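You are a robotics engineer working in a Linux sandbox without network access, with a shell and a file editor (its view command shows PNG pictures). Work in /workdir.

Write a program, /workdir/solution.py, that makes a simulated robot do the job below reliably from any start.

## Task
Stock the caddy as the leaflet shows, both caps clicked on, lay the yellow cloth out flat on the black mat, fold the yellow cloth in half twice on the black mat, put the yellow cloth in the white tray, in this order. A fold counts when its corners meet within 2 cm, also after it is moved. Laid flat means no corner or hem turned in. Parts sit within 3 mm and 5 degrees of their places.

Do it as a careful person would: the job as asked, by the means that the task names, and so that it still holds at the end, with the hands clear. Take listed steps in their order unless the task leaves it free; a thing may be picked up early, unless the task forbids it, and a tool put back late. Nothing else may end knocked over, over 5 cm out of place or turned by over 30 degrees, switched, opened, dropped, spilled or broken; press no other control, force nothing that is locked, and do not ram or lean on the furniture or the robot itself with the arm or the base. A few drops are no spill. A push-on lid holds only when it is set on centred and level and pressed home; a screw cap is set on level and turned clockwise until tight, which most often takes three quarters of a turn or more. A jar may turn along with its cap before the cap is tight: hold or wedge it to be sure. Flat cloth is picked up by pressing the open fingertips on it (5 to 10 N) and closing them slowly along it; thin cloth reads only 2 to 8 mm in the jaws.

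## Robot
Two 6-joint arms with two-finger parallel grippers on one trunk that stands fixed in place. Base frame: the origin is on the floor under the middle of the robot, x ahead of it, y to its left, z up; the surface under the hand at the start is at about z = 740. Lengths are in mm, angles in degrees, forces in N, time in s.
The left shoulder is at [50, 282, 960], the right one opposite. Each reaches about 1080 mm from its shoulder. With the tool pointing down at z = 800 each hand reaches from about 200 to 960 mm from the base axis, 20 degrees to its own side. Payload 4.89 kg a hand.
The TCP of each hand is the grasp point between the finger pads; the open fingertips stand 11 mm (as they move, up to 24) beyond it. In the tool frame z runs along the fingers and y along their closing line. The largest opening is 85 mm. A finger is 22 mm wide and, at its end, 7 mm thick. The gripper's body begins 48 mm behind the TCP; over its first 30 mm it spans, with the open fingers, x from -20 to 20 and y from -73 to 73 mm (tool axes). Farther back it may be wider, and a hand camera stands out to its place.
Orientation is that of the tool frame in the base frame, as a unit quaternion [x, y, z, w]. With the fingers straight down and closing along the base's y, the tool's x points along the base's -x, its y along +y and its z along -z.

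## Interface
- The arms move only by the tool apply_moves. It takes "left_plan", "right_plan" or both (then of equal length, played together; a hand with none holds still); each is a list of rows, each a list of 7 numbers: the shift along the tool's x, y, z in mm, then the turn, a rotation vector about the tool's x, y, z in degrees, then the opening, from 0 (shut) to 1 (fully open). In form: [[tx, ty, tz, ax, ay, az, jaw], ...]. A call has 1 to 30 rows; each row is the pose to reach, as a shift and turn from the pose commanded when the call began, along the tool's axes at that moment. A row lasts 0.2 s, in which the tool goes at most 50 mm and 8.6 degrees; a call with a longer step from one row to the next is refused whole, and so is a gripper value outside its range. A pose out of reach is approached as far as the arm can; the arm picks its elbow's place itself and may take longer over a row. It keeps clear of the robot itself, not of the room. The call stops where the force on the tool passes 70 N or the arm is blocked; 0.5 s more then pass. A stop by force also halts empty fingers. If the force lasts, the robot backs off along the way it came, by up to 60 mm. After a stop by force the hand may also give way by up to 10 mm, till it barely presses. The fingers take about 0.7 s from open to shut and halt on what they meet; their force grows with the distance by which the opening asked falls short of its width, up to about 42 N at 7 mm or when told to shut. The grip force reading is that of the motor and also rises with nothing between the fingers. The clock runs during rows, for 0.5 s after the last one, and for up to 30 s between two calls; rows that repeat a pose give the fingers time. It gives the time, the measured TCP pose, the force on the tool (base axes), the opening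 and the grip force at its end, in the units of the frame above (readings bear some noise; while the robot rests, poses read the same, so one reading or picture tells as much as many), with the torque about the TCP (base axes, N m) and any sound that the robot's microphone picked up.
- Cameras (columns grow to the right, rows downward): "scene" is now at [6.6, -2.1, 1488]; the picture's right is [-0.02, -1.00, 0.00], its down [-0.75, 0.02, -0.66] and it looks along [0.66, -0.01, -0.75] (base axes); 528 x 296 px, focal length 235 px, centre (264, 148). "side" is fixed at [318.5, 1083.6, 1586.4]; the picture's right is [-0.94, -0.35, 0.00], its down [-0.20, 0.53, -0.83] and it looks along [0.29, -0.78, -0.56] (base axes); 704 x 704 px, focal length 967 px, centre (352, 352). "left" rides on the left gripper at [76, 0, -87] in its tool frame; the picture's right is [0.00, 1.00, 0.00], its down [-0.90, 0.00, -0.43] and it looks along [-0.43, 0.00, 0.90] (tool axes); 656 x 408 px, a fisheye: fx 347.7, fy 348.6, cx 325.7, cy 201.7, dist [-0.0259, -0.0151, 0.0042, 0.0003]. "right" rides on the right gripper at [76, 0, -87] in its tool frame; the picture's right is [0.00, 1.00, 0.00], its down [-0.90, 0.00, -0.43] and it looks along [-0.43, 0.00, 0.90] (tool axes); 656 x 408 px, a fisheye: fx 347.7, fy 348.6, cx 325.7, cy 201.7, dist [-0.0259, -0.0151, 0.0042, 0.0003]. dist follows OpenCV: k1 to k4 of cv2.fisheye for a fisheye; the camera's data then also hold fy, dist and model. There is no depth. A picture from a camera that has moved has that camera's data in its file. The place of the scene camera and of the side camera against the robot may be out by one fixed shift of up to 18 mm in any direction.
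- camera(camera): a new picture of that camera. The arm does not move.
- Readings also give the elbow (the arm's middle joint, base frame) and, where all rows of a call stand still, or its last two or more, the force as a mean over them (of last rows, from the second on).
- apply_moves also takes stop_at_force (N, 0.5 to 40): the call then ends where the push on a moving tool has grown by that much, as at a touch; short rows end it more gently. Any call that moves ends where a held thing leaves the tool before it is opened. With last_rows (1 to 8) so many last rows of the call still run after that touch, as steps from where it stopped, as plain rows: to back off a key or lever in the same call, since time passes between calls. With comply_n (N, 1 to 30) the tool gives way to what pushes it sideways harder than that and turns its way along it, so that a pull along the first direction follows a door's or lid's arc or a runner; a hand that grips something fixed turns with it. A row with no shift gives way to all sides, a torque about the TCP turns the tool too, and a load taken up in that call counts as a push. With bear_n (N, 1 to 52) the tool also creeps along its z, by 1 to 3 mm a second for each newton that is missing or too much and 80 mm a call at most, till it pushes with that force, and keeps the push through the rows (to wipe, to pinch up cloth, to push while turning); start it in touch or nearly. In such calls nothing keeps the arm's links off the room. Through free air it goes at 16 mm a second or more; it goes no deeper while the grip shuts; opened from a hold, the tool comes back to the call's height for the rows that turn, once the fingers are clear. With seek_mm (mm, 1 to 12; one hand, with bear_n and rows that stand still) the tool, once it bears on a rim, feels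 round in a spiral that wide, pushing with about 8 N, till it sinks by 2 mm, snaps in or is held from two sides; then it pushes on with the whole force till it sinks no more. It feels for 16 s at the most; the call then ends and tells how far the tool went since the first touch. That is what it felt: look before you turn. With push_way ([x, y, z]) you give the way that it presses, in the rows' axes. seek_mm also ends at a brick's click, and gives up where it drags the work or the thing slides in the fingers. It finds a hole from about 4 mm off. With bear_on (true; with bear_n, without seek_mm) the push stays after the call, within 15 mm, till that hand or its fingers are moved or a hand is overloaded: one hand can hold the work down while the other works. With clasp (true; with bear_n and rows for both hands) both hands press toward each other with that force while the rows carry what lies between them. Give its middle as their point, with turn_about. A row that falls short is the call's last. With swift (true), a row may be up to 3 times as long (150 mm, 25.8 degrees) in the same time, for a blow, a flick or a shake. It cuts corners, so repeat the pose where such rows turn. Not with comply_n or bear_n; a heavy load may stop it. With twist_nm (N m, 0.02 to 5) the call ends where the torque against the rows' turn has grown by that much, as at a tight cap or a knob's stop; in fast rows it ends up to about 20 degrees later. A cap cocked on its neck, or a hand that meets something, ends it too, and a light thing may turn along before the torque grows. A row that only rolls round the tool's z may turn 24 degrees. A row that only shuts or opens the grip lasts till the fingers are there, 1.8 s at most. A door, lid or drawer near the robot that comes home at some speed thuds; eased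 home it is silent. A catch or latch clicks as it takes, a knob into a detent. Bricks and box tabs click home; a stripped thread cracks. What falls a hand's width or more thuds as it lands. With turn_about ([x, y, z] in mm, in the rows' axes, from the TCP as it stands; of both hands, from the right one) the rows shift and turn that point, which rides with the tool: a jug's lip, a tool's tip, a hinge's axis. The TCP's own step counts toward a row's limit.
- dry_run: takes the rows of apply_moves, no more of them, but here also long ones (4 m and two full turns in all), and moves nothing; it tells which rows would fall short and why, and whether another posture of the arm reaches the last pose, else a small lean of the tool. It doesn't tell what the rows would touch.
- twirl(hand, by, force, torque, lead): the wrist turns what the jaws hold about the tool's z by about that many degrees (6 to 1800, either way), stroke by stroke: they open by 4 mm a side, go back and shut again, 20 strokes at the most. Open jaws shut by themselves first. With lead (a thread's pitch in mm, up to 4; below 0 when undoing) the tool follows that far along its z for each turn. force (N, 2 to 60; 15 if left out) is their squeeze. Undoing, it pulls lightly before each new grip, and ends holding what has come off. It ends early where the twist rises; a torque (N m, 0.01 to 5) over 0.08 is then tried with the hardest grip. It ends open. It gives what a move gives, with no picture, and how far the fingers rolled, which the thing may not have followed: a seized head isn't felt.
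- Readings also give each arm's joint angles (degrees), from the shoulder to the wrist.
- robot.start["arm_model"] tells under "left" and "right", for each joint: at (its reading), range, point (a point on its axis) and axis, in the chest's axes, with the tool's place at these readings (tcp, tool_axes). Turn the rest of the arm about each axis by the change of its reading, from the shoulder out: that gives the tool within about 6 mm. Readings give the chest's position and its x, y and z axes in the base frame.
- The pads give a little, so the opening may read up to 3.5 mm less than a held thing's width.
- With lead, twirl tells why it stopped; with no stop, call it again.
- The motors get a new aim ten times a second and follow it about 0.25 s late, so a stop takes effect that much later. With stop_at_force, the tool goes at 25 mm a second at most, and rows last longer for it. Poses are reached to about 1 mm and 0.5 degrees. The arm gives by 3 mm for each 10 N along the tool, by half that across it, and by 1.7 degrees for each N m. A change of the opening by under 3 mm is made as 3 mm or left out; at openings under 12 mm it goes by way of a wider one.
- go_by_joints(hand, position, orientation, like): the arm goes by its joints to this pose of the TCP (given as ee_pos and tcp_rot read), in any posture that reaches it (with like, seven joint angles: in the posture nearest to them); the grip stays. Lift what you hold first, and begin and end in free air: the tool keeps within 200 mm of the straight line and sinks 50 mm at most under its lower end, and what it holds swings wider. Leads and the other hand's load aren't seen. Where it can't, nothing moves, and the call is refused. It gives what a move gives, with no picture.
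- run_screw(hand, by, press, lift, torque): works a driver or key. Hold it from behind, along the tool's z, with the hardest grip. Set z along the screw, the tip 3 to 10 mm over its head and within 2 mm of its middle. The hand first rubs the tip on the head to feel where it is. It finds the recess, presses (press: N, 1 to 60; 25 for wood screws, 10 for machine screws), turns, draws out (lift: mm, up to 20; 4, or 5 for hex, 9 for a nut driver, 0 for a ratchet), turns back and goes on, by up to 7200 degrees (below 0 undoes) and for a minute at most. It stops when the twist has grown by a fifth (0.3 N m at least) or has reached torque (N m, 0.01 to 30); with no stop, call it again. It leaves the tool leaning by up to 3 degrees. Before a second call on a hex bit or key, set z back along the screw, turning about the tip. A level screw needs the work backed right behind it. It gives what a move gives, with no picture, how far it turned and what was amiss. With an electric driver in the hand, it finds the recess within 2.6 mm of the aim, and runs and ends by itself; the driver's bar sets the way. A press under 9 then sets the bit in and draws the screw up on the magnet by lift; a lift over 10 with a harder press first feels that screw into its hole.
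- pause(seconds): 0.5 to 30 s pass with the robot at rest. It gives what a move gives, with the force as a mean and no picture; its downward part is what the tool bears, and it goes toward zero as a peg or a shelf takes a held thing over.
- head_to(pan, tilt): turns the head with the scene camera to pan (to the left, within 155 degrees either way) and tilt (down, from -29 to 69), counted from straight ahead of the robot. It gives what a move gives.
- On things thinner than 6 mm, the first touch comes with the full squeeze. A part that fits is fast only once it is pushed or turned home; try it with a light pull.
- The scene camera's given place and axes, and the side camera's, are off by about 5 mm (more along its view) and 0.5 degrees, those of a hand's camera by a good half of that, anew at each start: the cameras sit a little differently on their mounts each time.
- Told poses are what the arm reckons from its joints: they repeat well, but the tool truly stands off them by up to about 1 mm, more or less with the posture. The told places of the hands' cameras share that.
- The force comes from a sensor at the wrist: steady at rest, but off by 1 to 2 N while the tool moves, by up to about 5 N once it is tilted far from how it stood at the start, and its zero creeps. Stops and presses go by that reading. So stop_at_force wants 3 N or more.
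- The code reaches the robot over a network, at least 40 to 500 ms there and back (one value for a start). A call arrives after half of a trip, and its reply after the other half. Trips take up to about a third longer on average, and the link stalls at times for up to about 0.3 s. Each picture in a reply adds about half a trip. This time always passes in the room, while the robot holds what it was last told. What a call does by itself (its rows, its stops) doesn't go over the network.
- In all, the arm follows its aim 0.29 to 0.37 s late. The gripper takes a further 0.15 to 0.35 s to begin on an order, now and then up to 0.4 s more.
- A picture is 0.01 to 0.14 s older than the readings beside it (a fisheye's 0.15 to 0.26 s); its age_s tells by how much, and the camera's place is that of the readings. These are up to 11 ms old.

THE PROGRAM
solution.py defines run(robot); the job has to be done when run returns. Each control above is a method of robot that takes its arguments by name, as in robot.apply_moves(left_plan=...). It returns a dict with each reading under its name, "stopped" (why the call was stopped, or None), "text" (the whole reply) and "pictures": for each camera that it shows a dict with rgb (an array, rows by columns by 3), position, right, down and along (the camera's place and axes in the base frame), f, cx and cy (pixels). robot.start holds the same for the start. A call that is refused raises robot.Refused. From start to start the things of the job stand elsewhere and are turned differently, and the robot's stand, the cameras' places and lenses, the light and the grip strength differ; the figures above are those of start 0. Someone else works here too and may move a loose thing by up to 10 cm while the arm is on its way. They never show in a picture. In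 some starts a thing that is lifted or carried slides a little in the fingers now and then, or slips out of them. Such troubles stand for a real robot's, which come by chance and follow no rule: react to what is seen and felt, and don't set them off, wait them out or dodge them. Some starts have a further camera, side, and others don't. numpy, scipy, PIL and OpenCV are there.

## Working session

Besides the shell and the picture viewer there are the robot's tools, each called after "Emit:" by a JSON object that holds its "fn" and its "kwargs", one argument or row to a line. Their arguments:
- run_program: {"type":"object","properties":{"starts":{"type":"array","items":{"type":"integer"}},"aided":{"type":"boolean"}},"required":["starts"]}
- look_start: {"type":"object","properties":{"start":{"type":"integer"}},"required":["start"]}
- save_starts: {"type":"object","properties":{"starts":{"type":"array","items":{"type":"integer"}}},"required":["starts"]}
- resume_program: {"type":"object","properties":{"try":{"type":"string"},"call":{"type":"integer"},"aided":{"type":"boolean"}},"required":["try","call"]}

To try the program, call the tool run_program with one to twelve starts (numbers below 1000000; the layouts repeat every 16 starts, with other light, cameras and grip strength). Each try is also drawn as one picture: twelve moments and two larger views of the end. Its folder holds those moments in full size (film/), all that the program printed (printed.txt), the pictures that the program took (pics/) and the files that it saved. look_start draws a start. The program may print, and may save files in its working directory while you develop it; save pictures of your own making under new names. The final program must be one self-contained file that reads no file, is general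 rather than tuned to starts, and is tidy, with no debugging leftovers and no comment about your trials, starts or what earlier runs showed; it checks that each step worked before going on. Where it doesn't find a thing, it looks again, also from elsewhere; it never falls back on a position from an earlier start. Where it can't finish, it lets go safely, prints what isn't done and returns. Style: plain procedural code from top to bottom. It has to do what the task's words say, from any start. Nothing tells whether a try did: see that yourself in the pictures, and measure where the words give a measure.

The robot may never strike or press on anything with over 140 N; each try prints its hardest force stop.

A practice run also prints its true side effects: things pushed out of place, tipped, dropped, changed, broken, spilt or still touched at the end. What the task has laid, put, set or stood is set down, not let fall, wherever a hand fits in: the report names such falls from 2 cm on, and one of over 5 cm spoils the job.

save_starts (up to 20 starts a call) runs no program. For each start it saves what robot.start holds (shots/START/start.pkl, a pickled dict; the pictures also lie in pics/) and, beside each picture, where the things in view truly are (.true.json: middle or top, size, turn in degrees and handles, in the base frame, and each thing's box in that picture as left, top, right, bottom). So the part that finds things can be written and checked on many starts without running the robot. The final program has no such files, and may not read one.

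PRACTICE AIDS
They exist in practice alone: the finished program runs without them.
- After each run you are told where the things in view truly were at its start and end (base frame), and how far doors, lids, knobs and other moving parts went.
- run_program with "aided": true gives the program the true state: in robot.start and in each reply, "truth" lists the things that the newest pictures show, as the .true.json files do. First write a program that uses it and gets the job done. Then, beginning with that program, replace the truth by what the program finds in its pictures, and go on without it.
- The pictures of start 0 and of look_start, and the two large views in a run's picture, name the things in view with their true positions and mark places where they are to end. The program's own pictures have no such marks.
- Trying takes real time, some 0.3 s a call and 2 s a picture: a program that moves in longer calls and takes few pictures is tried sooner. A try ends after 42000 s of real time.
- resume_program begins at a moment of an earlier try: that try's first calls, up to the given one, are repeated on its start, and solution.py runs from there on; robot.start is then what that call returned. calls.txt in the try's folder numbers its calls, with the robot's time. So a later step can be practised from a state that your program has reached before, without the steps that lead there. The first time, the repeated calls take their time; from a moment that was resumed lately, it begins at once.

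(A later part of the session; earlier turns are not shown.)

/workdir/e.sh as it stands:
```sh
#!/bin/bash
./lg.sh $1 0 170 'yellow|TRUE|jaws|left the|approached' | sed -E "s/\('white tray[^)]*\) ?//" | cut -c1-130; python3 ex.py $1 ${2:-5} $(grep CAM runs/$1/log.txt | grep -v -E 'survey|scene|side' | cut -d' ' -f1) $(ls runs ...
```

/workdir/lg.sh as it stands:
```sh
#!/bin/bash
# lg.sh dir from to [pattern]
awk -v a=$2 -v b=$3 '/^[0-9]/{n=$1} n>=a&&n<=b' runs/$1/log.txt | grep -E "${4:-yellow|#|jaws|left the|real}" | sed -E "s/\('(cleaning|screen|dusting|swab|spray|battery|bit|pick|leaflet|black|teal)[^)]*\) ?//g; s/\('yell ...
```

```bash
cd /workdir && cat src/z_debug.py x_lib.py x_cloth.py x_e1.py mk.py ex.py om.py summ.py; cat src/x_main.py
```

```text
import pickle as _pk, time as _time, sys as _sys
np.set_printoptions(precision=2, suppress=True, linewidth=220)
_log = []
_n = [0]
_C = []
def _w(*a):
    with open('log.txt', 'a') as f: f.write(' '.join('%.2f' % x if isinstance(x, (float, np.floating)) else str(x).replace('\n', '') for x in a) + '\n')
def trace(*a): _w('  #', *a)
def keep(name, obj):
    if name == 'outline' and _C:
        c = np.array(_C[0]['own_corners']); _w('  # TRUE', c.astype(int).tolist(), _C[0]['lies_open'], _C[0]['top_z'], 'gaps', sorted(round(float(length(c[i] - c[j]))) for i in range(4) for j in range(i)))
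    if name == 'outline' and obj[1] is not None:
        views, o = obj; c = (o.min(0) + o.max(0)) / 2; g = at(plan_grid(c - 230, c + 230, 1.0)[:460, :460], MAT + 2)
        w = [shown(v, g) * unit(v['position'] - g)[..., 2] ** 16 + 1e-12 for v in views]
        im = (sum(a[..., None] * sample(v['rgb'], project(v, g)) for a, v in zip(w, views)) / sum(w)[..., None]).astype(np.uint8)
        for p in o[::3]: cv2.circle(im, tuple(np.round(p - c + 230).astype(int)[::-1].tolist()), 0, (255, 0, 0), -1)
        cv2.imwrite('o%03d.png' % _n[0], im[::-1, ::-1, ::-1])
_T0 = _time.time()
LIMIT = 2700
class _Spy:
    def __init__(self, robot): self.r = robot; self.start = robot.start; self.Refused = robot.Refused; self.T = {}
    def __getattr__(self, name):
        f = getattr(self.r, name)
        def call(**k):
            if _time.time() - _T0 > LIMIT: raise Stuck('time')
            t0 = _time.time(); r = f(**k); _n[0] += 1
            fr = _sys._getframe(1); names = []
            while fr and fr.f_code.co_name != 'run': names.append(fr.f_code.co_name); fr = fr.f_back
            who = '/'.join([n for n in names if n not in ('play', 'go_all', 'go', 'look', 'look_from')][:2][::-1])
            if name == 'camera':
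                p = r['pictures'][k['camera']]
                _pk.dump((dict(p, rgb=None), r.get('truth'), {a: b for a, b in now.items() if a not in ('pictures', 'arm_model')}, dict(mount), dict(neutral)), open('%03d_%s.pkl' % (_n[0], k['camera']), 'wb'))
                new = []
                for t in r.get('truth') or []:
                    if t['name'] == 'yellow cloth': _C[:] = [t]; v = (np.array(t['own_corners']).astype(int).tolist(), t['lies_open'], t['top_z'])
                    elif 'tilt' in t: v = ([int(x) for x in t['centre']], t['tilt'])
                    else: continue
                    if self.T.get(t['name']) != v: new.append((t['name'], *v))
                    self.T[t['name']] = v
                _w(_n[0], 'CAM', k['camera'], who, *new)
            elif name != 'dry_run':
                hs = [h for h in HANDS if h + '_plan' in k] or HANDS
                _w(_n[0], who, len(k.get(hs[0] + '_plan', [])), 't%.0f' % r['time_s'], '%.0fs' % (_time.time() - t0),
                   *['%s %s F%s w%s g%.0f' % (h[0], r[h + '_ee_pos'], [round(x) for x in r[h + '_force']], r[h + '_width'], r[h + '_finger_force']) for h in hs],
                   (r['stopped'] or '')[11:75], r.get('heard', ''), *[a[:40] for a in r if 'approached' in a or 'meet' in a])
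            return r
        return call
_run = run
def run(robot):
    t0 = _time.time()
    _run(_Spy(robot))
    _w('real time', _time.time() - t0)
V = dict(tip=46, in1=14, in2=(26, 16), over=2, lean1=(40, 30, 20, 10), lean2=(55,), bite3=40)
def begin(robot, m, yaw, ml, mr, nl, nr):
    note(robot.start)
    for hand in HANDS:
        asked[hand] = min(now[hand + "_width"], FULL) if now[hand + "_width"] > 11 else 0
    mount.update(left=np.array(ml), right=np.array(mr)); neutral.update(left=np.array(nl), right=np.array(nr))
    mat = [np.array([*m, 742.]), turn(UP * yaw)]
    T = {t["name"]: t for t in robot.camera(camera="scene")["truth"]}
    caddy = (np.array(T["cleaning caddy"]["centre"]), turn(UP * T["cleaning caddy"]["yaw"]))
    t = T["white tray"]
    return dict(mat=mat, caddy=caddy, tray=(np.array(t.get("top", t.get("centre"))), turn(UP * wrap(t["yaw"], 90))), middle=middle_for_cloth(mat, caddy))

def truth(robot, cam="right"):
    T = {t["name"]: t for t in robot.camera(camera=cam)["truth"]}
    return np.array(T["yellow cloth"]["own_corners"]) if "yellow cloth" in T else None
V = {}
def run(robot):
    note(robot.start)
    rng = np.random.default_rng(int(robot.start["pictures"]["scene"]["rgb"].sum()))
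    for k, opts in {"in": (16, 44), "bite": (24, 34), "away": (0, 1), "off": ([(0, 60)], [(0, -4), (45, -4), (55, 30)]), "o1": (26, 34), "o2": (44, 60), "at2": (.33, .45), "hang": (0, 1)}.items():
        V[k] = opts[rng.integers(len(opts))]
    trace("V", V)
    for hand in HANDS:
        asked[hand], mount[hand] = FULL, np.zeros(6)
    try:
        park(robot, ["right"])
        mat = find_mat(robot, "left")
        park(robot, ["left"])
        find_mat(robot, "right")
        fold_and_put_away(robot, mat)
    except Stuck as trouble:
        print("Not done:", trouble)
def run(robot):
    room = begin(robot, *SETUP); mat = room["mat"]
    o = see_cloth(robot, mat)
    fold(robot, o, *plan_first_fold(room, o), 1, V["lean1"])
    o = stand_back(robot, mat); lies_folded(o, 1)
    fold(robot, o, *plan_second_fold(room, o), 2, V["lean2"])
    o = stand_back(robot, mat); lies_folded(o, 2)
    put_away(robot, room, o)
    o = stand_back(robot, mat); lies_folded(o, 2)
import sys,re,subprocess
d,x=sys.argv[1:3]
L=[l for l in open('runs/%s/log.txt'%d) if l.startswith('  # mat')]
P=[[list(map(float,g.split())) for g in re.findall(r'\[([^]]*)\]',l)] for l in L]
yaw=float(L[0].split(']')[1].split()[0])
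open('x_tmp.py','w').write(open('x_lib.py').read()+'\nSETUP = %r\n'%((P[0][0][:2],yaw,P[0][1],P[1][1],P[0][2],P[1][2]),)+open(x).read())
subprocess.run(['python3','build.py','x_tmp.py'])
from dev import *
import os
d=sys.argv[1]; ims=[];lab=[]
for a in sys.argv[3:]:
    dd,n=(a.split(':') if ':' in a else (d,a))
    if '_' not in dd: dd=d.split('_')[0]+'_start'+dd
    if n[0]=='o':
        im=cv2.imread('runs/%s/o%03d.png'%(dd,int(n[1:])))[45:-45,45:-45,::-1]; im=np.uint8(np.clip(im*(215/np.percentile(im[...,0],90)),0,255)); im=cv2.resize(im,(300,300),interpolation=cv2.INTER_AREA)
    else:
        v=view(dd,int(n)); im=v['rgb'][60:360,175:475].astype(float); im=np.uint8(np.clip((im/255)**.7*270,0,255))
    ims.append(im); lab.append(a)
mont(ims,'v/a.png',int(sys.argv[2]),1.0,lab)
import sys,glob,cv2,numpy as np
from mont import mont
run,cols,sc=sys.argv[1],int(sys.argv[2]),float(sys.argv[3]); ims=[];lab=[]
for a in sys.argv[4:]:
    s,ns=a.split(':')
    for n in ns.split(','):
        im=cv2.imread('runs/%s_start%s/o%03d.png'%(run,s,int(n)))[45:-45,45:-45,::-1]; ims.append(np.uint8(np.clip(im*(215/np.percentile(im[...,0],90)),0,255))); lab.append(s+':'+n)
mont(ims,'v/a.png',cols,sc,lab)
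import sys,re,glob
for d in sorted(glob.glob('runs/%s_*'%sys.argv[1])):
    out=[]
    for l in open(d+'/log.txt'):
        if l.startswith('  # V'): print(d[5:], re.sub(r"[' ]","",l[6:]).strip()); continue
        m=re.match(r'(\d+) (\S+)',l)
        if m:
            n,who=m.groups(); who=who.split('/')[0]
            if 'approached' in l: out.append('SHORT:%s@%s'%(who,n))
            elif 'left the tool' in l: out.append('LEFT@%s'%n)
            elif 'passed' in l or 'block' in l: out.append('STOP:%s@%s'%(who,n))
            if 'pinch/jaws' in l: out.append('p'+''.join(a+b for a,b in re.findall(r' ([lr]) \[.*?w([\d.]+)',l)))
        elif '# outline' in l: out.append('|')
        elif '# TRUE' in l: out.append('%s:%d'%(n,100*float(l.split(']] ')[1].split()[0])))
        elif '# AFTER' in l: out.append(l.split()[2])
    print('  ',' '.join(out))

def run(robot):
    note(robot.start)
    for hand in HANDS:
        asked[hand], mount[hand] = FULL, np.zeros(6)
    try:
        park(robot, ["right"])
        mat = find_mat(robot, "left")
        caddy = stock_caddy(robot, mat)
        look_both_ways(robot, "left", caddy[0], 980)
        print("stocked")
    except Stuck as trouble:
        print("Not done:", trouble)
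```

```bash
cd /workdir && ./e.sh 036_start138 6
```

```text
1 CAM scene begin [[486,87,757],[527,-176,759],[815,-156,743],[775,127,743]],0.96,759.0)
  # TRUE [[486,87,757],[527,-176,759],[815,-156,743],[775,127,743]] 0.96 759.00 gaps [266,286,289,292,392,409]
8 CAM left pinch/<genexpr> [[485,88,757],[527,-176,759],[815,-156,743],[775,127,743]],0.96,759.0)
13 CAM left fold/pinch [[490,65,770],[527,-176,759],[815,-157,743],[778,93,751]],0.88,770.0) 
16 CAM left fold [[515,-163,773],[528,-176,759],[816,-158,743],[812,-127,760]],0,773.0) 
18 draw_off/jaws 1 t212 4s l [536,-164,777] F[1,-1,0] w23.6 g0 r [801,-142,777] F[0,0,0] w23.6 g0  
19 draw_off/go_through 6 t213 3s l [537,-182,800] F[1,0,-1] w23.6 g0 r [804,-168,809] F[0,0,0] w23.6 g0   left hand out of reach,a
26 CAM left fold/iron [[519,-183,748],[521,-179,747],[816,-158,743],[812,-150,756]],0,765.0)
  # TRUE [[519,-183,748],[521,-179,747],[816,-158,743],[812,-150,756]] 0.50 765.00 gaps [5,16,293,295,296,298]
36 CAM left pinch/<genexpr> [[519,-183,748],[521,-179,747],[816,-158,743],[812,-150,757]],0,762.0)
41 CAM left fold/pinch [[523,-180,749],[524,-177,747],[787,-161,750],[786,-146,764]],0.46,768.0)
44 CAM left fold [[522,-180,748],[523,-177,747],[550,-179,766],[537,-162,773]],0.25,776.0)
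45 CAM right fold [[522,-180,748],[523,-177,747],[550,-180,766],[537,-163,773]],0.25,776.0)
46 draw_off/jaws 1 t255 5s l [521,-63,778] F[-1,14,-3] w24.5 g0 r [527,-166,778] F[0,-12,3] w24.0 g0  
53 CAM left fold/iron [[522,-181,744],[523,-179,743],[521,-186,755],[514,-177,746]],0.27,759.0)
  # TRUE [[522,-181,744],[523,-179,743],[521,-186,755],[514,-177,746]] 0.27 759.00 gaps [2,9,10,12,14,15]
69 CAM right put_away/pinch [[528,-187,744],[529,-184,743],[533,-192,754],[520,-184,749]],0.22,782.0)
72 CAM right put_away [[530,-283,749],[532,-284,747],[518,-305,755],[534,-284,753]],0.23,791.0)
73 draw_off/jaws 1 t306 6s r [599,-405,790] F[0,1,1] w29.9 g0  
80 CAM right put_away/iron [[532,-290,750],[534,-291,748],[520,-311,755],[537,-291,753]],0.27,769.0)
  # TRUE [[532,-290,750],[534,-291,748],[520,-311,755],[537,-291,753]] 0.27 769.00 gaps [3,6,6,25,25,26]
```

View /workdir/v/a.png

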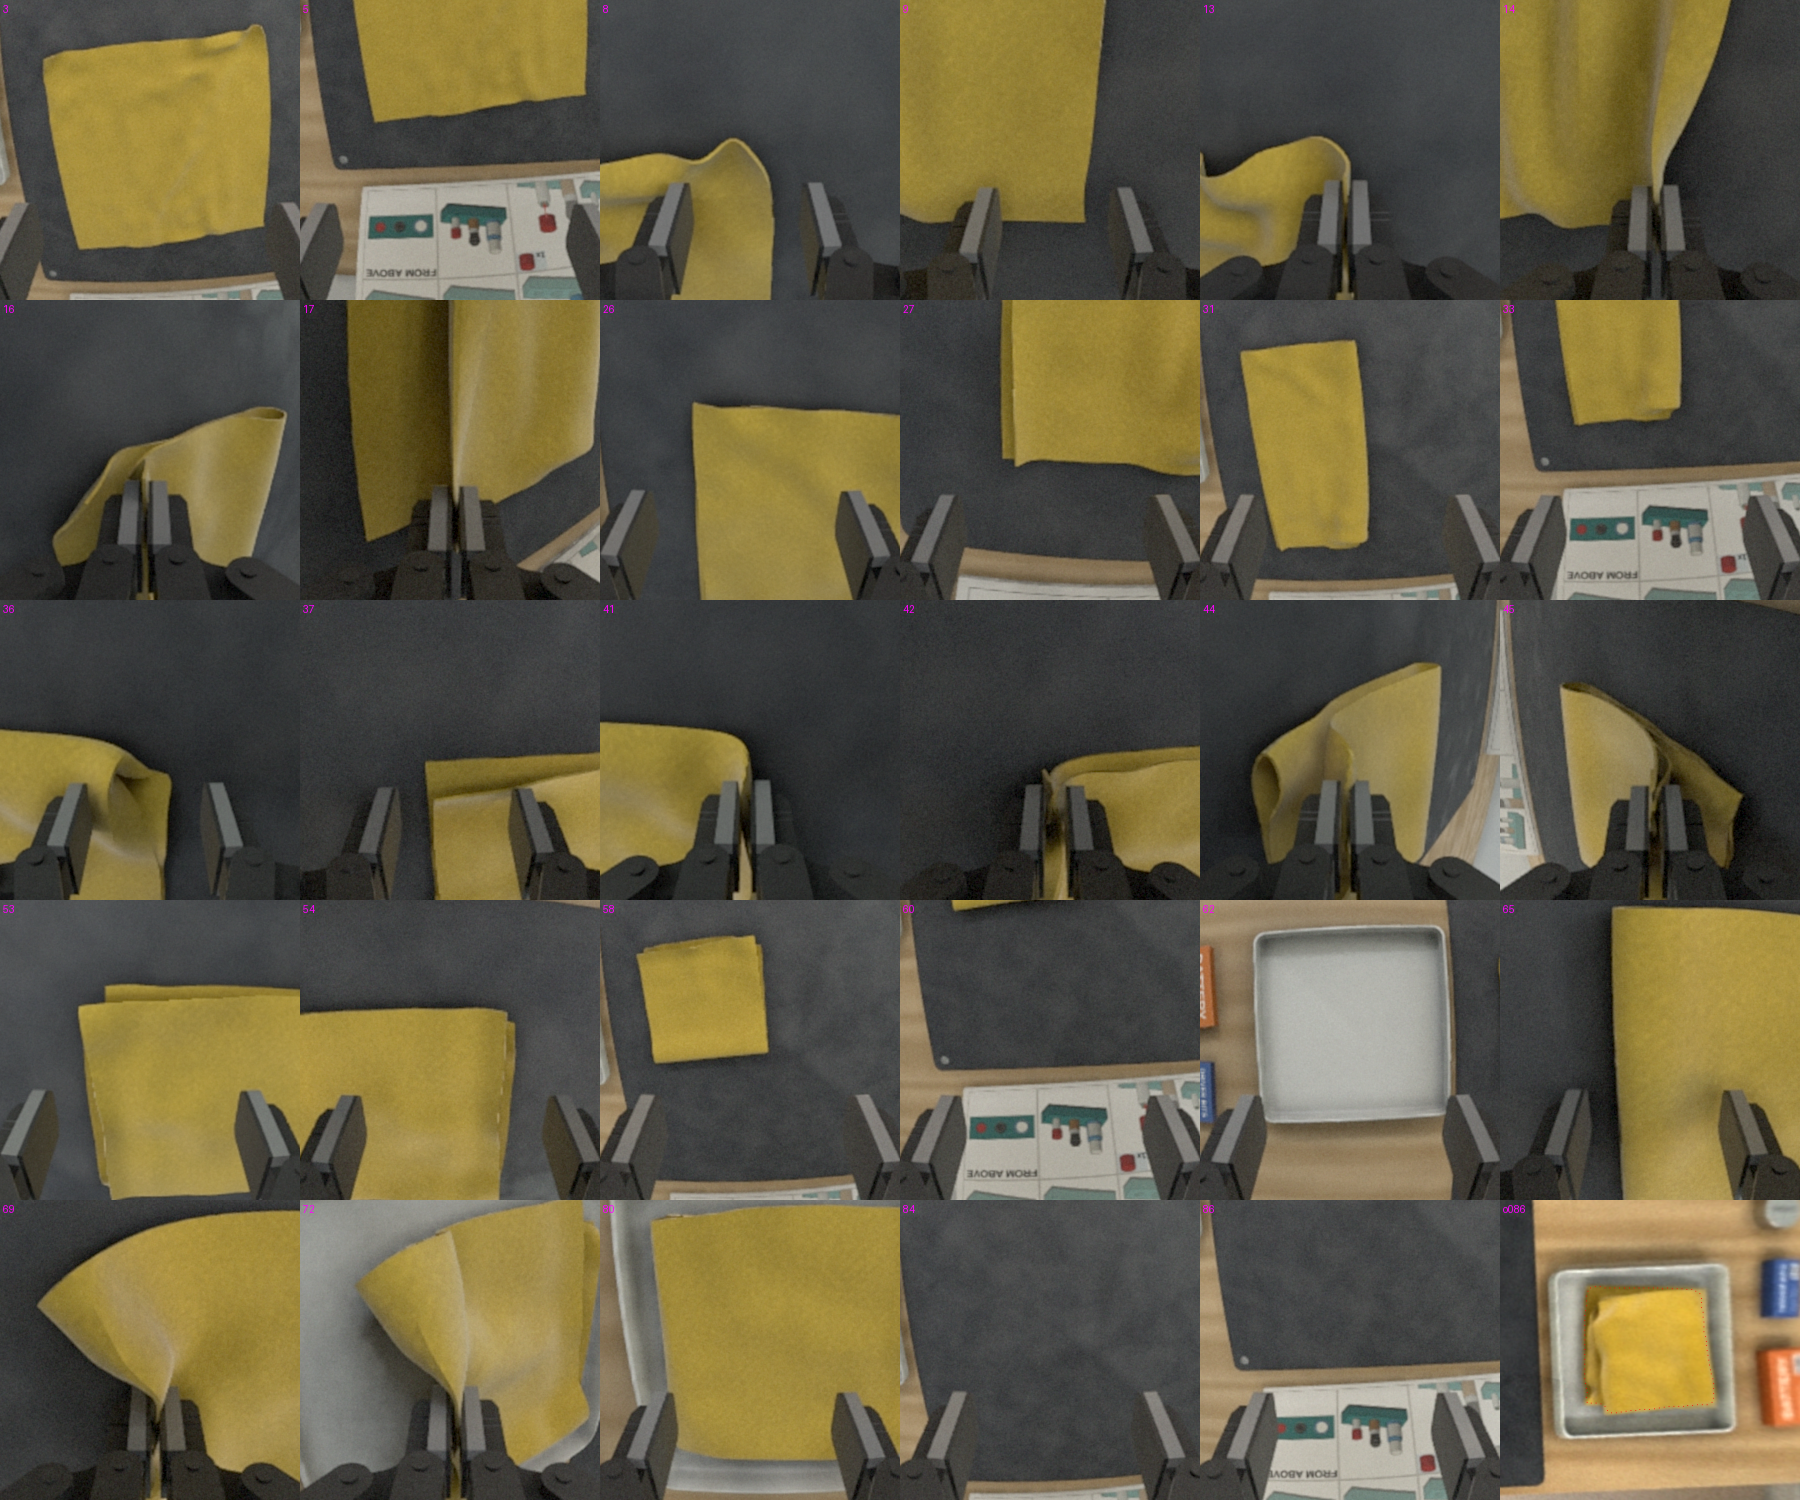

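```bash
cd /workdir && ./lg.sh 036_start138 40 82 '.' | grep -v '#' | cut -c1-140; ls runs/036_start138 | head -50; ls runs/036_start138/film
```

```text
40 pinch/go_through 3 t250 7s l [778,-41,775] F[-3,9,1] w3.6 g40 r [783,-145,775] F[3,-9,-1] w7.7 g27  
41 CAM left fold/pinch [[523,-180,749],[524,-177,747],[787,-161,750],[786,-146,764]],0.46,768.0)
42 CAM right fold/pinch
43 carry/go_through 15 t254 21s l [521,-63,778] F[1,9,-1] w3.2 g41 r [527,-166,778] F[-2,-8,1] w4.1 g41  
44 CAM left fold [[522,-180,748],[523,-177,747],[550,-179,766],[537,-162,773]],0.25,776.0)
45 CAM right fold [[522,-180,748],[523,-177,747],[550,-180,766],[537,-163,773]],0.25,776.0)
46 draw_off/jaws 1 t255 5s l [521,-63,778] F[-1,14,-3] w24.5 g0 r [527,-166,778] F[0,-12,3] w24.0 g0  
47 draw_off/go_through 6 t257 3s l [489,-67,850] F[0,19,-3] w24.5 g0 r [494,-168,850] F[0,-18,2] w24.0 g0  
48 hover/go_through 9 t260 1s l [567,-56,817] F[1,4,0] w12.4 g0 r [576,-163,816] F[-1,-4,1] w12.1 g0  
49 hover/go_through 8 t262 2s l [567,-57,779] F[1,5,2] w12.4 g0 r [576,-163,778] F[-2,-5,1] w12.1 g0  
50 iron/work_fingers 9 t265 6s l [568,-57,769] F[0,4,5] w12.4 g0 r [576,-163,770] F[0,-4,6] w12.1 g0  
51 iron/work_fingers 11 t268 12s l [539,-59,762] F[1,5,6] w68.3 g1 r [547,-165,763] F[3,-6,4] w68.9 g2  
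52 rise/go_through 2 t269 3s l [538,-60,826] F[0,7,0] w68.0 g0 r [546,-165,827] F[0,-8,1] w68.0 g0  
53 CAM left fold/iron [[522,-181,744],[523,-179,743],[521,-186,755],[514,-177,746]],0.27,759.0)
54 CAM right fold/iron
55 rise/go_through 3 t270 1s l [538,-60,899] F[0,10,-1] w68.0 g0 r [546,-164,900] F[0,-10,2] w68.0 g0  
56 park/go_through 12 t273 2s l [427,435,1011] F[0,-1,0] w85.2 g0  
57 see_cloth/go_through 14 t277 2s r [552,-42,1075] F[0,0,1] w68.0 g0  
58 CAM right stand_back/see_cloth
59 see_cloth/go_through 6 t279 1s r [720,-55,1083] F[0,0,0] w68.0 g0  
60 CAM right stand_back/see_cloth
61 find_tray/go_through 10 t282 2s r [634,-353,1011] F[0,1,0] w68.0 g0  
62 CAM right put_away/find_tray
63 hover/go_through 17 t287 2s r [643,-99,812] F[0,0,1] w50.0 g0  
64 hover/go_through 8 t289 1s r [643,-99,773] F[0,0,0] w50.0 g0  
65 CAM right pinch/<genexpr>
66 pinch/work_fingers 9 t292 9s r [643,-100,764] F[0,0,7] w50.3 g1  
67 pinch/work_fingers 12 t295 16s r [622,-102,770] F[2,2,7] w3.2 g41  
68 pinch/go_through 3 t296 7s r [620,-102,779] F[0,0,0] w3.2 g41  
69 CAM right put_away/pinch [[528,-187,744],[529,-184,743],[533,-192,754],[520,-184,749]],0.22,782.0)
70 carry/go_through 30 t303 38s r [595,-313,815] F[0,1,0] w3.2 g41  
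71 carry/go_through 6 t305 12s r [598,-406,790] F[1,1,1] w3.2 g41  
72 CAM right put_away [[530,-283,749],[532,-284,747],[518,-305,755],[534,-284,753]],0.23,791.0)
73 draw_off/jaws 1 t306 6s r [599,-405,790] F[0,1,1] w29.9 g0  
74 draw_off/go_through 5 t308 4s r [599,-428,850] F[1,0,0] w29.9 g0  
75 hover/go_through 6 t310 1s r [596,-362,816] F[0,0,0] w12.1 g0  
76 hover/go_through 8 t312 2s r [596,-364,778] F[0,1,1] w12.1 g0  
77 iron/work_fingers 9 t315 8s r [597,-364,771] F[0,1,7] w12.1 g0  
78 iron/work_fingers 10 t318 12s r [597,-388,766] F[0,2,7] w60.0 g1  
79 rise/go_through 2 t319 3s r [596,-389,828] F[0,0,0] w59.7 g0  
80 CAM right put_away/iron [[532,-290,750],[534,-291,748],[520,-311,755],[537,-291,753]],0.27,769.0)
81 rise/go_through 3 t320 1s r [597,-389,899] F[0,0,0] w59.7 g0  
82 park/go_through 1 t321 1s l [429,440,1000] F[0,0,1] w85.2 g0  
001_scene.pkl
003_right.pkl
005_right.pkl
008_left.pkl
009_right.pkl
013_left.pkl
014_right.pkl
016_left.pkl
017_right.pkl
026_left.pkl
027_right.pkl
031_right.pkl
033_right.pkl
036_left.pkl
037_right.pkl
041_left.pkl
042_right.pkl
044_left.pkl
045_right.pkl
053_left.pkl
054_right.pkl
058_right.pkl
060_right.pkl
062_right.pkl
065_right.pkl
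069_right.pkl
072_right.pkl
080_right.pkl
084_right.pkl
086_right.pkl
calls.txt
film
film.png
log.txt
o005.png
o033.png
o060.png
o086.png
pics
printed.txt
solution.py
00_189s.png
01_190s.png
02_202s.png
03_213s.png
04_226s.png
05_240s.png
06_254s.png
07_268s.png
08_282s.png
09_303s.png
10_320s.png
11_326s.png
```

```bash
cd /workdir && cat src/e_caddy.py
```

```text
# ---------------------------------------------------------------- stocking the caddy

CARRY = 866.0  # the height at which a carried part's foot, or a fingertip, clears all the others
HOSTS = {"white cap": ("spray", 80.5, 103.0), "red top": ("tube", 56.5, 72.0)}  # what it goes on, its seat and top
FLAT_SLACK = [5, 5, 0.01, 0.01, 0.01, 3]
FREE_SPOT = (-60, -40)  # where on the mat a fallen part is stood up again
RIGHTING_YAW = -130.0  # and the way its top is laid for that


def seat_of(caddy, name):
    """Where the foot of a part belongs."""
    place, axes = caddy
    host, z, _ = HOSTS.get(name, (name, 0, 0))
    return place + axes @ [HOLES[host][0], 0, z - HOLE_DEPTH]


def survey(robot, mat, again=False):
    """Views of the table left of the mat; again takes them from other places and of the mat too."""
    spots = [(-130, 410, 90, 25), (10, 230, 90, 6), (140, 410, 90, 25)]
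    if again:
        spots = [(80, 330, 0, 8), (-130, 330, 0, 22), (-130, 0, 0, 18), (20, 20, 0, 10)]
    rise(robot, ["left"], 900)
    return [look_from(robot, "left", at(on_mat(mat, x, y), 1110), yaw, pitch) for x, y, yaw, pitch in spots]


def work_yaw(caddy):
    """The yaw for work at the caddy: the fingers across it and the camera at its emptier end."""
    middle = middle_yaw("left", caddy[0])
    return middle + np.clip(wrap(heading(-caddy[1][:, 0]) - middle), -165, 165)


def find_caddy(robot, mat, views, stocked, before=None):
    """The caddy's top middle and axes. If the views don't show it, more are taken and added to them."""
    yaws = np.arange(0, 360, 5) if before is None else heading(before[1][:, 0]) + np.arange(-85, 90, 5)
    for again in (False, True, None):
        if views:
            middle, yaw, score = match_plan(views, "teal", CADDY_TOP, *PARTS_AREA, caddy_pattern, 90, yaws, 2.5)
            if score > 0.25:
                caddy, met = fit_caddy(views, (at(middle, CADDY_TOP), turn(UP * yaw)), stocked, [5, 5, 0.02, 0.5, 0.3, 3])
                trace("caddy", score, caddy[0], heading(caddy[1][:, 0]), met)
                if met > 0.35:
                    return before if before and length(caddy[0] - before[0]) < 3 else caddy
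        if again is not None:
            views += survey(robot, mat, again or len(views) > 1)
    raise Stuck("the caddy was not found")


def calibrate_on_caddy(robot, caddy, views):
    views = look_both_ways(robot, "left", caddy[0], 965) + views[-1:]
    exact, met = fit_caddy(views, caddy, [], [5, 5, 0.02, 1, 0.6, 3], calibrate=True)
    trace("calibrated", exact[0], heading(exact[1][:, 0]), rotvec(swing(UP, exact[1][:, 2])), met, mount["left"])
    return exact


def obstacles(mat, caddy, stocked, loose):
    """What the hand has to keep off, as upright cylinders (x, y, radius, top)."""
    place, axes = caddy
    things = [(*(place + axes @ [x, y, 0])[:2], 12, CADDY_TOP + 3) for x in range(-65, 66, 13) for y in (-18, 18)]
    things += [(*on_mat(mat, MAT_HALF[0] + 50 + 0.5 * z, y), 10, TABLE + z + 20) for y in range(0, 320, 20) for z in (0, 50, 100, 200)]
    for name, (foot, axis) in {**loose, **{name: (seat_of(caddy, name), UP) for name in stocked}}.items():
        for z in np.linspace(0, height_of(name), 9):
            x, y, level = foot + axis * z
            things.append((x, y, radius_of(name, z), level + 12 * (z < height_of(name) or axis[2] < 0.5)))
    return np.array(things)


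def clearance(place, axes, opening, things):
    """The least room beside the hand as it comes down to this pose."""
    half, end = opening / 2, tip(opening)
    boxes = [(0, 11, half + 8, end), (0, 14, half + 17, end - 22), (0, 18, half + 32, end - 40), (0, 21, 70, -48),
             (0, 50, 70, -78), (76, 32, 35, -62)]  # middle and half size in x, half size in y, lowest z
    room = 40.0
    for middle, half_x, half_y, z in boxes:
        corner = place + axes @ [middle, 0, z]
        near = things[things[:, 3] > corner[2] - abs(axes[2, 0]) * half_x - 4]
        local = np.abs((near[:, :2] - corner[:2]) @ unit(axes[:2, :2].T).T)
        room = np.min(length(np.maximum(local - [half_x, half_y], 0)) - near[:, 2], initial=room)
    return room


def grasp_yaw(place, opening, things, liked, every=5):
    """The yaw, out of those a whole number of steps from the liked one, that leaves the hand enough room."""
    middle = middle_yaw("left", place)
    yaws = middle + np.clip(wrap(liked + np.arange(0, 360, every) - middle), -165, 165)
    return max(yaws, key=lambda yaw: min(clearance(place, down(yaw), opening, things), 20) - abs(yaw - yaws[0]) / 60)


def come_down(robot, place, free_to):
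    """Go down to a place, feeling for anything in the way below the height free_to. True if it got there."""
    if pose("left")[0][2] > free_to + 10:
        go(robot, "left", at(place, free_to), ease=2)
    return go(robot, "left", place, step=5, settle=1, stop_at_force=4)


def holds(name):
    return abs(now["left_width"] - PARTS[name]["width"]) < 4 and asked["left"] == 0


def let_go(robot):
    if asked["left"] == 0:
        jaws(robot, ["left"], min(now["left_width"] + 16, FULL))
    rise(robot, ["left"], CARRY + 24, step=25)


def set_down(robot, place, axes):
    """Put the held part down with the tool in this pose."""
    rise(robot, ["left"], place[2] + CARRY - TABLE, ease=2)
    if go(robot, "left", at(place, pose("left")[0][2]), axes, ease=2):
        come_down(robot, place - UP, place[2] + 25)
    let_go(robot)


def pick_part(robot, name, foot, things, liked_yaw):
    """Take a standing part. Gives its foot and axis in the tool's frame, or None with the hand empty and raised."""
    part, floor = PARTS[name], foot[2]
    opening = part["width"] + 18
    axes = down(grasp_yaw(foot + UP * part["grip"], opening, things, liked_yaw))
    go(robot, "left", at(foot, CARRY + 20), axes, opening, settle=1)
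    score, foot, _ = search_part([look(robot, "left")], name, plan_grid(foot[:2] - 12, foot[:2] + 12, 2))
    trace("hover", name, score, foot, foot is not None and clearance(foot + UP * part["grip"], axes, opening, things))
    if score > 0.5 and come_down(robot, at(foot, floor + part["grip"]), CARRY):
        view = look(robot, "left")
        there = likeness([view], name, at(foot, floor)[None], UP)[0]
        foot, _, met = fit_part([view], name, at(foot, floor), UP, (1.5, 0.02, 0.3))
        trace("between", name, there, foot, met, pose("left")[0])
        if there > 0.3 and met > 0.3:
            if length((foot - pose("left")[0])[:2]) > 1:
                go(robot, "left", at(foot, pose("left")[0][2]))
            jaws(robot, ["left"], 0)
            place, axes = pose("left")
            if holds(name) and rise(robot, ["left"], CARRY + part["grip"], ease=2) and holds(name):
                return (foot - place) @ axes * [1, 0, 1], UP @ axes
    let_go(robot)
    return None


def right_part(robot, mat, name, foot, axis, things):
    """One step toward standing a fallen part up: onto the free mat, or there a quarter turn with the hand leaning."""
    part, spot, way = PARTS[name], on_mat(mat, *FREE_SPOT), RIGHTING_YAW
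    opening, lying = part["width"] + 18, abs(axis[2]) < 0.5
    middle = foot + axis * height_of(name) / 2
    yaw = heading(axis) if lying else way
    if length(middle[:2] - spot) > 110 or abs(wrap(yaw - way)) > 25:
        z = tip(part["width"]) + 3 if lying else part["grip"]
        place = at(middle, floor_at(mat, middle) + z)
        grasp = grasp_yaw(place, opening, things, yaw, 180 if lying else 5)
        take, put = (place, down(grasp)), (at(spot, MAT + z), down(grasp + way - yaw))
    elif lying:
        take = at(foot + axis * part["grip"], MAT + 25), down(yaw, 55)
        put = at(spot, MAT + part["grip"]), down(way, -35)
    else:
        take = at(middle[:2] - (25 - part["width"] / 2) * toward(way), MAT + part["grip"]), down(way, -35)
        put = at(spot, MAT + 25), down(way + 180, 55)
    if go(robot, "left", at(take[0], CARRY + 30), take[1], opening) and come_down(robot, take[0], CARRY):
        jaws(robot, ["left"], 0)
        if holds(name):
            set_down(robot, *put)
    let_go(robot)


def find_held(view, name, held):
    """Where the part sits in the fingers now (its foot and axis in the tool's frame), and whether it has slid."""
    place, axes = pose("left")
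    best = first = fit_part([view], name, place + axes @ held[0], axes @ held[1], (0.6, 0.03, 1.0))
    if first[2] < 0.45:
        swung = [axes @ turn([0, lean, 0]) for lean in (0, -8, 8, -16, 16)]
        fits = [fit_part([view], name, place + a @ held[0], a @ held[1], (2, 5, 4)) for a in swung]
        best = max([first] + fits, key=lambda fit: fit[2] + 0.15 * (fit is first))
    trace("held", name, (best[0] - place) @ axes, best[1] @ axes, first[2], best[2])
    return ((best[0] - place) @ axes, best[1] @ axes), best is not first


def pose_for(held, foot, axis, yaw):
    """The pose of the tool that brings a held part's foot to a place and its axis into a direction."""
    axes = swing(down(yaw) @ held[1], axis) @ down(yaw)
    return foot - axes @ held[0], axes


def sight_seat(view, caddy, stocked, name):
    """The caddy and the part's seat as this close view shows them, or None if the caddy isn't there."""
    caddy, met = fit_caddy([view], caddy, stocked, FLAT_SLACK, reaches=(4, 2.5, 1.5))
    seat = seat_of(caddy, name)
    trace("sight caddy", name, seat, met)
    if name in HOSTS:
        host, z, _ = HOSTS[name]
        foot, axis, met = fit_part([view], host, seat_of(caddy, host), caddy[1][:, 2], (1, 0.1, 0.1), HOLE_DEPTH + 1)
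        seat = foot + axis * z
        trace("sight host", name, seat, met)
    return (caddy, seat) if met > 0.3 else None


def gap_to(seat, axis, held):
    place, axes = pose("left")
    return (place + axes @ held[0] - seat) @ axis


def clicked():
    return any(sound in str(now.get("heard", "")) for sound in ("snap", "click"))


def push_home(robot, name, seat, axis, held):
    """Push a part that has entered its seat the rest of the way, a little at a time."""
    for _ in range(10):
        if clicked() if name in HOSTS else gap_to(seat, axis, held) < 1.5:
            return True
        if gap_to(seat, axis, held) < -5 or now["left_force"][2] > (35 if name in HOSTS else 12):
            break
        shift(robot, "left", -2.5 * axis, settle=1)
        trace("pushed", gap_to(seat, axis, held), now.get("heard"))
    if name in HOSTS:
        return clicked() or press_cap(robot, seat + axis * height_of(name), axis)
    return gap_to(seat, axis, held) < 8


def press_cap(robot, top, axis):
    """Let go of a cap that has been set on and press it home with the shut fingertips."""
    let_go(robot)
    axes = swing(-pose("left")[1][:, 2], axis) @ pose("left")[1]
    go(robot, "left", top + axis * (CARRY + 34 - top[2]), axes)
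    jaws(robot, ["left"], 0)
    go(robot, "left", top + axis * (tip(0) - 3), step=5, stop_at_force=4)
    play(robot, {"left": [(*pose("left"), 0)] * 12}, bear_n=52)
    trace("pressed", gap_to(top, axis, [UP * tip(0)]), now.get("heard"))
    home = clicked()
    shift(robot, "left", 30 * axis, step=10)
    return home


def put_in(robot, mat, caddy, stocked, name, gripped):
    """Bring the held part to its seat and push it home. Gives the caddy and whether the part is in."""
    mouth = HOSTS[name][2] - HOSTS[name][1] if name in HOSTS else HOLE_DEPTH
    nudges = [at(toward(137.5 * k) * 0.45 * np.sqrt(max(k - 1, 0)), 0) for k in range(14)]
    seat, near, held = seat_of(caddy, name), False, gripped
    for _ in range(len(nudges) + 6):
        axis, yaw = caddy[1][:, 2], work_yaw(caddy)
        if near:
            go(robot, "left", *pose_for(held, seat + axis * (mouth + 5), axis, yaw), step=5, settle=2, stop_at_force=6)
        else:
            go(robot, "left", *pose_for(held, seat + axis * (CARRY - seat[2]), axis, yaw), ease=2, settle=2)
        if not holds(name) or not nudges:
            break
        view = look(robot, "left")
        held, slid = find_held(view, name, gripped)
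        if slid:
            gripped = held
        sighted = sight_seat(view, caddy, stocked, name)
        if not sighted:
            rise(robot, ["left"], CARRY + held[0][2])
            caddy = find_caddy(robot, mat, [], stocked, caddy)
            seat, near = seat_of(caddy, name), False
            continue
        caddy, seat = sighted
        if slid or not near:
            near = True
            continue
        place, axes = pose_for(held, seat + nudges.pop(0), axis, yaw)
        depths = np.r_[mouth + np.array([4, 4, 3, 2, 1, 0, -1, -2]), np.arange(mouth - 4, -5, -2.0)]
        play(robot, {"left": [(place + axis * d, axes, 0) for d in depths]}, stop_at_force=5)
        gap = gap_to(seat, axis, held)
        trace("set", name, gap, now.get("heard"), pose("left")[0] + pose("left")[1] @ held[0] - seat - axis * gap)
        if holds(name) and gap < (6 if name in HOSTS else mouth - 10) and push_home(robot, name, seat, axis, held):
            return caddy, True
        if not holds(name):
            break
        if name not in HOSTS and 1.5 < abs(gap - mouth) < 10:
            # The foot stands on the caddy's top, which tells how far it really is from the fingers.
            gripped = held = held[0] + unit(held[0] - CAMERA) * (gap - mouth), held[1]
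        shift(robot, "left", axis * max(mouth + 5 - gap_to(seat, axis, held), 3), step=10)
    return caddy, False


def find_parts(views, mat, caddy, names, search):
    """The foot and axis of those of the named parts that the views show loose on the table."""
    spots = plan_grid(*PARTS_AREA, 2.0).reshape(-1, 2)
    x, y = in_mat(mat, spots).T
    spots = spots[(x > -MAT_HALF[0] - 20) & (y > -MAT_HALF[1]) & ((x < MAT_HALF[0] + 20) | (y > MAT_HALF[1]))]
    spots = spots[outside_box((spots - caddy[0][:2]) @ caddy[1][:2, :2], *CADDY_HALF) > 3]
    loose = {}
    for name in names:
        score, foot, axis = search(views, name, spots)
        trace("part", name, score, foot, axis)
        if score > 0.5:
            loose[name] = foot, axis
            for z in np.arange(0, height_of(name), 10):
                spots = spots[length(spots - (foot + axis * z)[:2]) > PARTS[name]["width"] / 2 + 6]
    return loose


def inspect_part(robot, name, foot, axis):
    """Look closely at a part that may have fallen. Gives its foot and axis."""
    middle = (foot + axis * height_of(name) / 2)[:2]
    views = look_both_ways(robot, "left", middle, 975)
    score, *found = search_fallen(views, name, plan_grid(middle - 70, middle + 70, 2))
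    trace("inspected", name, score, *found)
    if score > 0.45:
        foot, axis = found
    if name in HOSTS and axis[2] > 0.5 and is_hollow(views, name, foot):
        return foot + UP * height_of(name), -UP
    if name in HOSTS and axis[2] < 0.5 and axis[:2] @ toward(RIGHTING_YAW) < 0:
        return foot + axis * height_of(name), -axis
    return foot, axis


def shows_seated(views, caddy, stocked, name):
    capped = any(HOSTS[cap][0] == name for cap in stocked if cap in HOSTS)
    score = likeness(views, name, seat_of(caddy, name)[None], caddy[1][:, 2], -1 if name in HOSTS else HOLE_DEPTH + 4)[0]
    trace("seated", name, score)
    return capped or score > 0.2


def stock_caddy(robot, mat):
    """Put the parts in, in the leaflet's order. Gives the caddy."""
    stocked, caddy, failures = [], None, 0
    while failures < 12:
        views = survey(robot, mat)
        if caddy is None:
            caddy = calibrate_on_caddy(robot, find_caddy(robot, mat, views, stocked), views)
        else:
            caddy = find_caddy(robot, mat, views, stocked, caddy)
        unseen = [name for name in PARTS if name not in stocked or not shows_seated(views, caddy, stocked, name)]
        loose = find_parts(views, mat, caddy, unseen, search_part)
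        doubtful = failures or len(loose) < len(unseen)
        if doubtful:
            views += survey(robot, mat, again=True)
            loose = find_parts(views, mat, caddy, unseen, search_fallen)
        stocked = [name for name in stocked if name not in loose]
        if len(stocked) == len(PARTS):
            return caddy
        name = next(name for name in PARTS if name not in stocked)
        failures += 1
        if name not in loose:
            failures += 3
            continue
        foot, axis = inspect_part(robot, name, *loose.pop(name)) if doubtful else loose.pop(name)
        things = obstacles(mat, caddy, stocked, loose)
        if axis[2] < 0.5:
            right_part(robot, mat, name, foot, axis, things)
            continue
        held = pick_part(robot, name, at(foot, floor_at(mat, foot)), things, work_yaw(caddy))
        if held:
            caddy, seated = put_in(robot, mat, caddy, stocked, name, held)
            if seated:
                stocked, failures = stocked + [name], 0
            elif holds(name):
                set_down(robot, *pose_for(held, at(on_mat(mat, *FREE_SPOT), MAT), UP, 0))
            let_go(robot)
    raise Stuck("the %s could not be put in its place" % name)
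```

```bash
cd /workdir && cat fake.py build.py; grep -n -A22 "^def look_from\|^def find_mat\|^def look(" src/c_vision.py | head -90
```

```text
# kinematic stand-in: catches crashes and refused rows only
from dev import *
import dev,tr
class R:
    class Refused(Exception): pass
    def __init__(s,poly): s.r={k:v for k,v in tr.start(0).items() if k!='pictures'}; s.r['stopped']=None; s.pic=tr.start(0)['pictures']; s.poly=poly; s.n=0
    def apply_moves(s,**k):
        s.n+=1
        for h in HANDS:
            if h+'_plan' in k:
                P=np.array(k[h+'_plan']); assert len(P)<=30 and 0<=P[:,6].min() and P[:,6].max()<=1
                Q=np.vstack([np.zeros(7),P]); assert length(np.diff(Q[:,:3],axis=0)).max()<=50
                assert max(length(rotvec(turn(a[3:6]).T@turn(b[3:6]))) for a,b in zip(Q,Q[1:]))<=8.6
                p,a=pose(h,s.r); s.r[h+'_ee_pos']=p+a@P[-1,:3]; s.r[h+'_tcp_rot']=Rotation.from_matrix(a@turn(P[-1,3:6])).as_quat(); s.r[h+'_width']=max(P[-1,6]*85,2)
        return dict(s.r)
    def camera(s,camera):
        if camera not in HANDS: return {}
        v=dict(s.pic[camera]); p,a=pose(camera,s.r); v['position']=p+a@CAMERA
        v['right'],v['down'],v['along']=a@[0,1,0],a@unit([-.9,0,-.43]),a@unit([-.43,0,.9])
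        U=plan_grid((0,0),(408,656),1)[...,::-1]; q=(U-[v['cx'],v['cy']])/[v['f'],v['fy']]; A=np.linspace(0,1.5,300); t=np.interp(length(q),A*np.polyval([*v['dist'][::-1],1],A**2),A)
        d=np.concatenate([unit(q)*np.sin(t)[...,None],np.cos(t)[...,None]],-1)@np.array([v['right'],v['down'],v['along']])
        X=v['position']+d*((743-v['position'][2])/np.minimum(d[...,2:],-.01))
        W=np.full((1600,1400,3),(150,120,80),np.uint8); W[800-270:800+229,683-229:683+229]=45; W[800-487:800-282,502:707]=180
        cv2.fillPoly(W,[np.int32(np.array(s.poly)+[0,800])],(185,150,38))
        v['rgb']=sample(W,X[...,:2]+[0,800]); return {'pictures':{camera:v}}
def begin(poly):
    r=R(poly); note(r.r)
    for h in HANDS: asked[h]=85; mount[h]=np.zeros(6); neutral[h]=np.array([0,0,np.log(53)])
    return r,[np.array([683,-21,742.]),np.eye(3)]
if __name__=='__main__':
    dev.V={'in':44,'bite':24,'away':1,'off':[(0,60)],'o1':26,'o2':44,'at2':.4,'hang':0}; dev.trace=lambda *a:None
    sq=[(550,-210),(840,-210),(840,80),(550,80)]
    r,mat=begin(sq); fold_and_put_away(r,mat)
    o=see_cloth(r,mat); h=whole_hems(o); print([x[2] for x in h])
    for x in h[:3]: lay_by_hem(r,mat,o,*x[:2])
    r,mat=begin([(440,-50),(740,-150),(840,-50),(740,50)]); o=see_cloth(r,mat); take_tip(r,mat,o,0); open_out(r,mat)
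import glob,sys,re
final='final' in sys.argv
fs=sorted(glob.glob('src/[a-x]_*.py'))
s=''.join(open(f).read() for f in fs)
for a in sys.argv[1:]:
    if a.endswith('.py'): s+='\n\n'+open(a).read()
if final: s=''.join(l for l in s.splitlines(True) if not re.match(r'\s*(trace|keep)\(',l))
else: s+=open('src/z_debug.py').read()
compile(s,'s','exec'); open('solution.py','w').write(s); print(len(s.splitlines()),'lines')
24:def look(robot, hand):
25-    return make_view(robot.camera(camera=hand)["pictures"][hand], hand, now)
26-
27-
28:def look_from(robot, hand, place, yaw, pitch=0.0):
29-    """Put the hand's camera at this place, or as near as it reaches, and take a picture."""
30-    axes = down(yaw, pitch)
31-    place = place - axes @ CAMERA
32-    while overreach(hand, place, axes[:, 2]) > 0:
33-        place = place + 10 * at(unit(ARM_BASE[hand] - place[:2]), 0)
34-    go(robot, hand, place, axes, settle=2)
35-    return look(robot, hand)
36-
37-
38-def look_both_ways(robot, hand, spot, z):
39-    """Two opposite views of one spot, which between them show how the camera sits on the hand."""
40-    yaws = middle_yaw(hand, spot) + np.array([-85, 85])
41-    if lean_and_yaw(hand, *pose(hand))[3] > yaws.mean():
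42-        yaws = yaws[::-1]
43-    return [look_from(robot, hand, at(spot[:2] - CAMERA[0] * toward(yaw), z), yaw) for yaw in yaws]
44-
45-
46-def project(view, points, offset=None):
47-    """The pixels at which points of the base frame show."""
48-    offset = mount[view["hand"]] if offset is None else offset
49-    d = (points - np.asarray(view["position"])) @ (turn(offset[3:]) @ view["axes"]).T + offset[:3]
50-    r = np.maximum(np.hypot(d[..., 0], d[..., 1]), 1e-9)
--
242:def find_mat(robot, hand):
243-    """Find the mat with this hand's camera and calibrate that on it. Gives its middle and axes."""
244-    side, views = SIDE[hand], []
245-    for place, yaw, pitch in (((610, 130 * side, 1150), -90 * side, 12), ((520, 0, 1150), 0, 5),
246-                              ((680, 0, 1150), 0, 15), ((560, -80 * side, 1150), -90 * side, 12)):
247-        views.append(look_from(robot, hand, place, yaw, pitch))
248-        if len(views) == 2:
249-            balance(views)
250-        if len(views) >= 2:
251-            middle, yaw, score = match_plan(views, "black", MAT, (200, -500), (1100, 500), mat_pattern, 360, range(-30, 31, 2), 5)
252-            if score > 0.3:
253-                break
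254-    else:
255-        raise Stuck("the black mat was not found")
256-    slack = [10, 10, 0.05, 0.05, 0.05, 3]
257-    *mat, met = fit_edges(views, mat_edges, at(middle, MAT), turn(UP * yaw), slack, (9, 6, 4, 2.5, 1.5), True)
258-    views += look_both_ways(robot, hand, on_mat(mat, -185, 205 * side), 980)
259-    *mat, met = fit_edges(views, mat_edges, *mat, slack, (6, 4, 2.5, 1.5), True)
260-    trace("mat", hand, score, mat[0], heading(mat[1][:, 0]), met, mount[hand], neutral[hand])
261-    return mat
262-
263-
264-def on_mat(mat, x, y):
```

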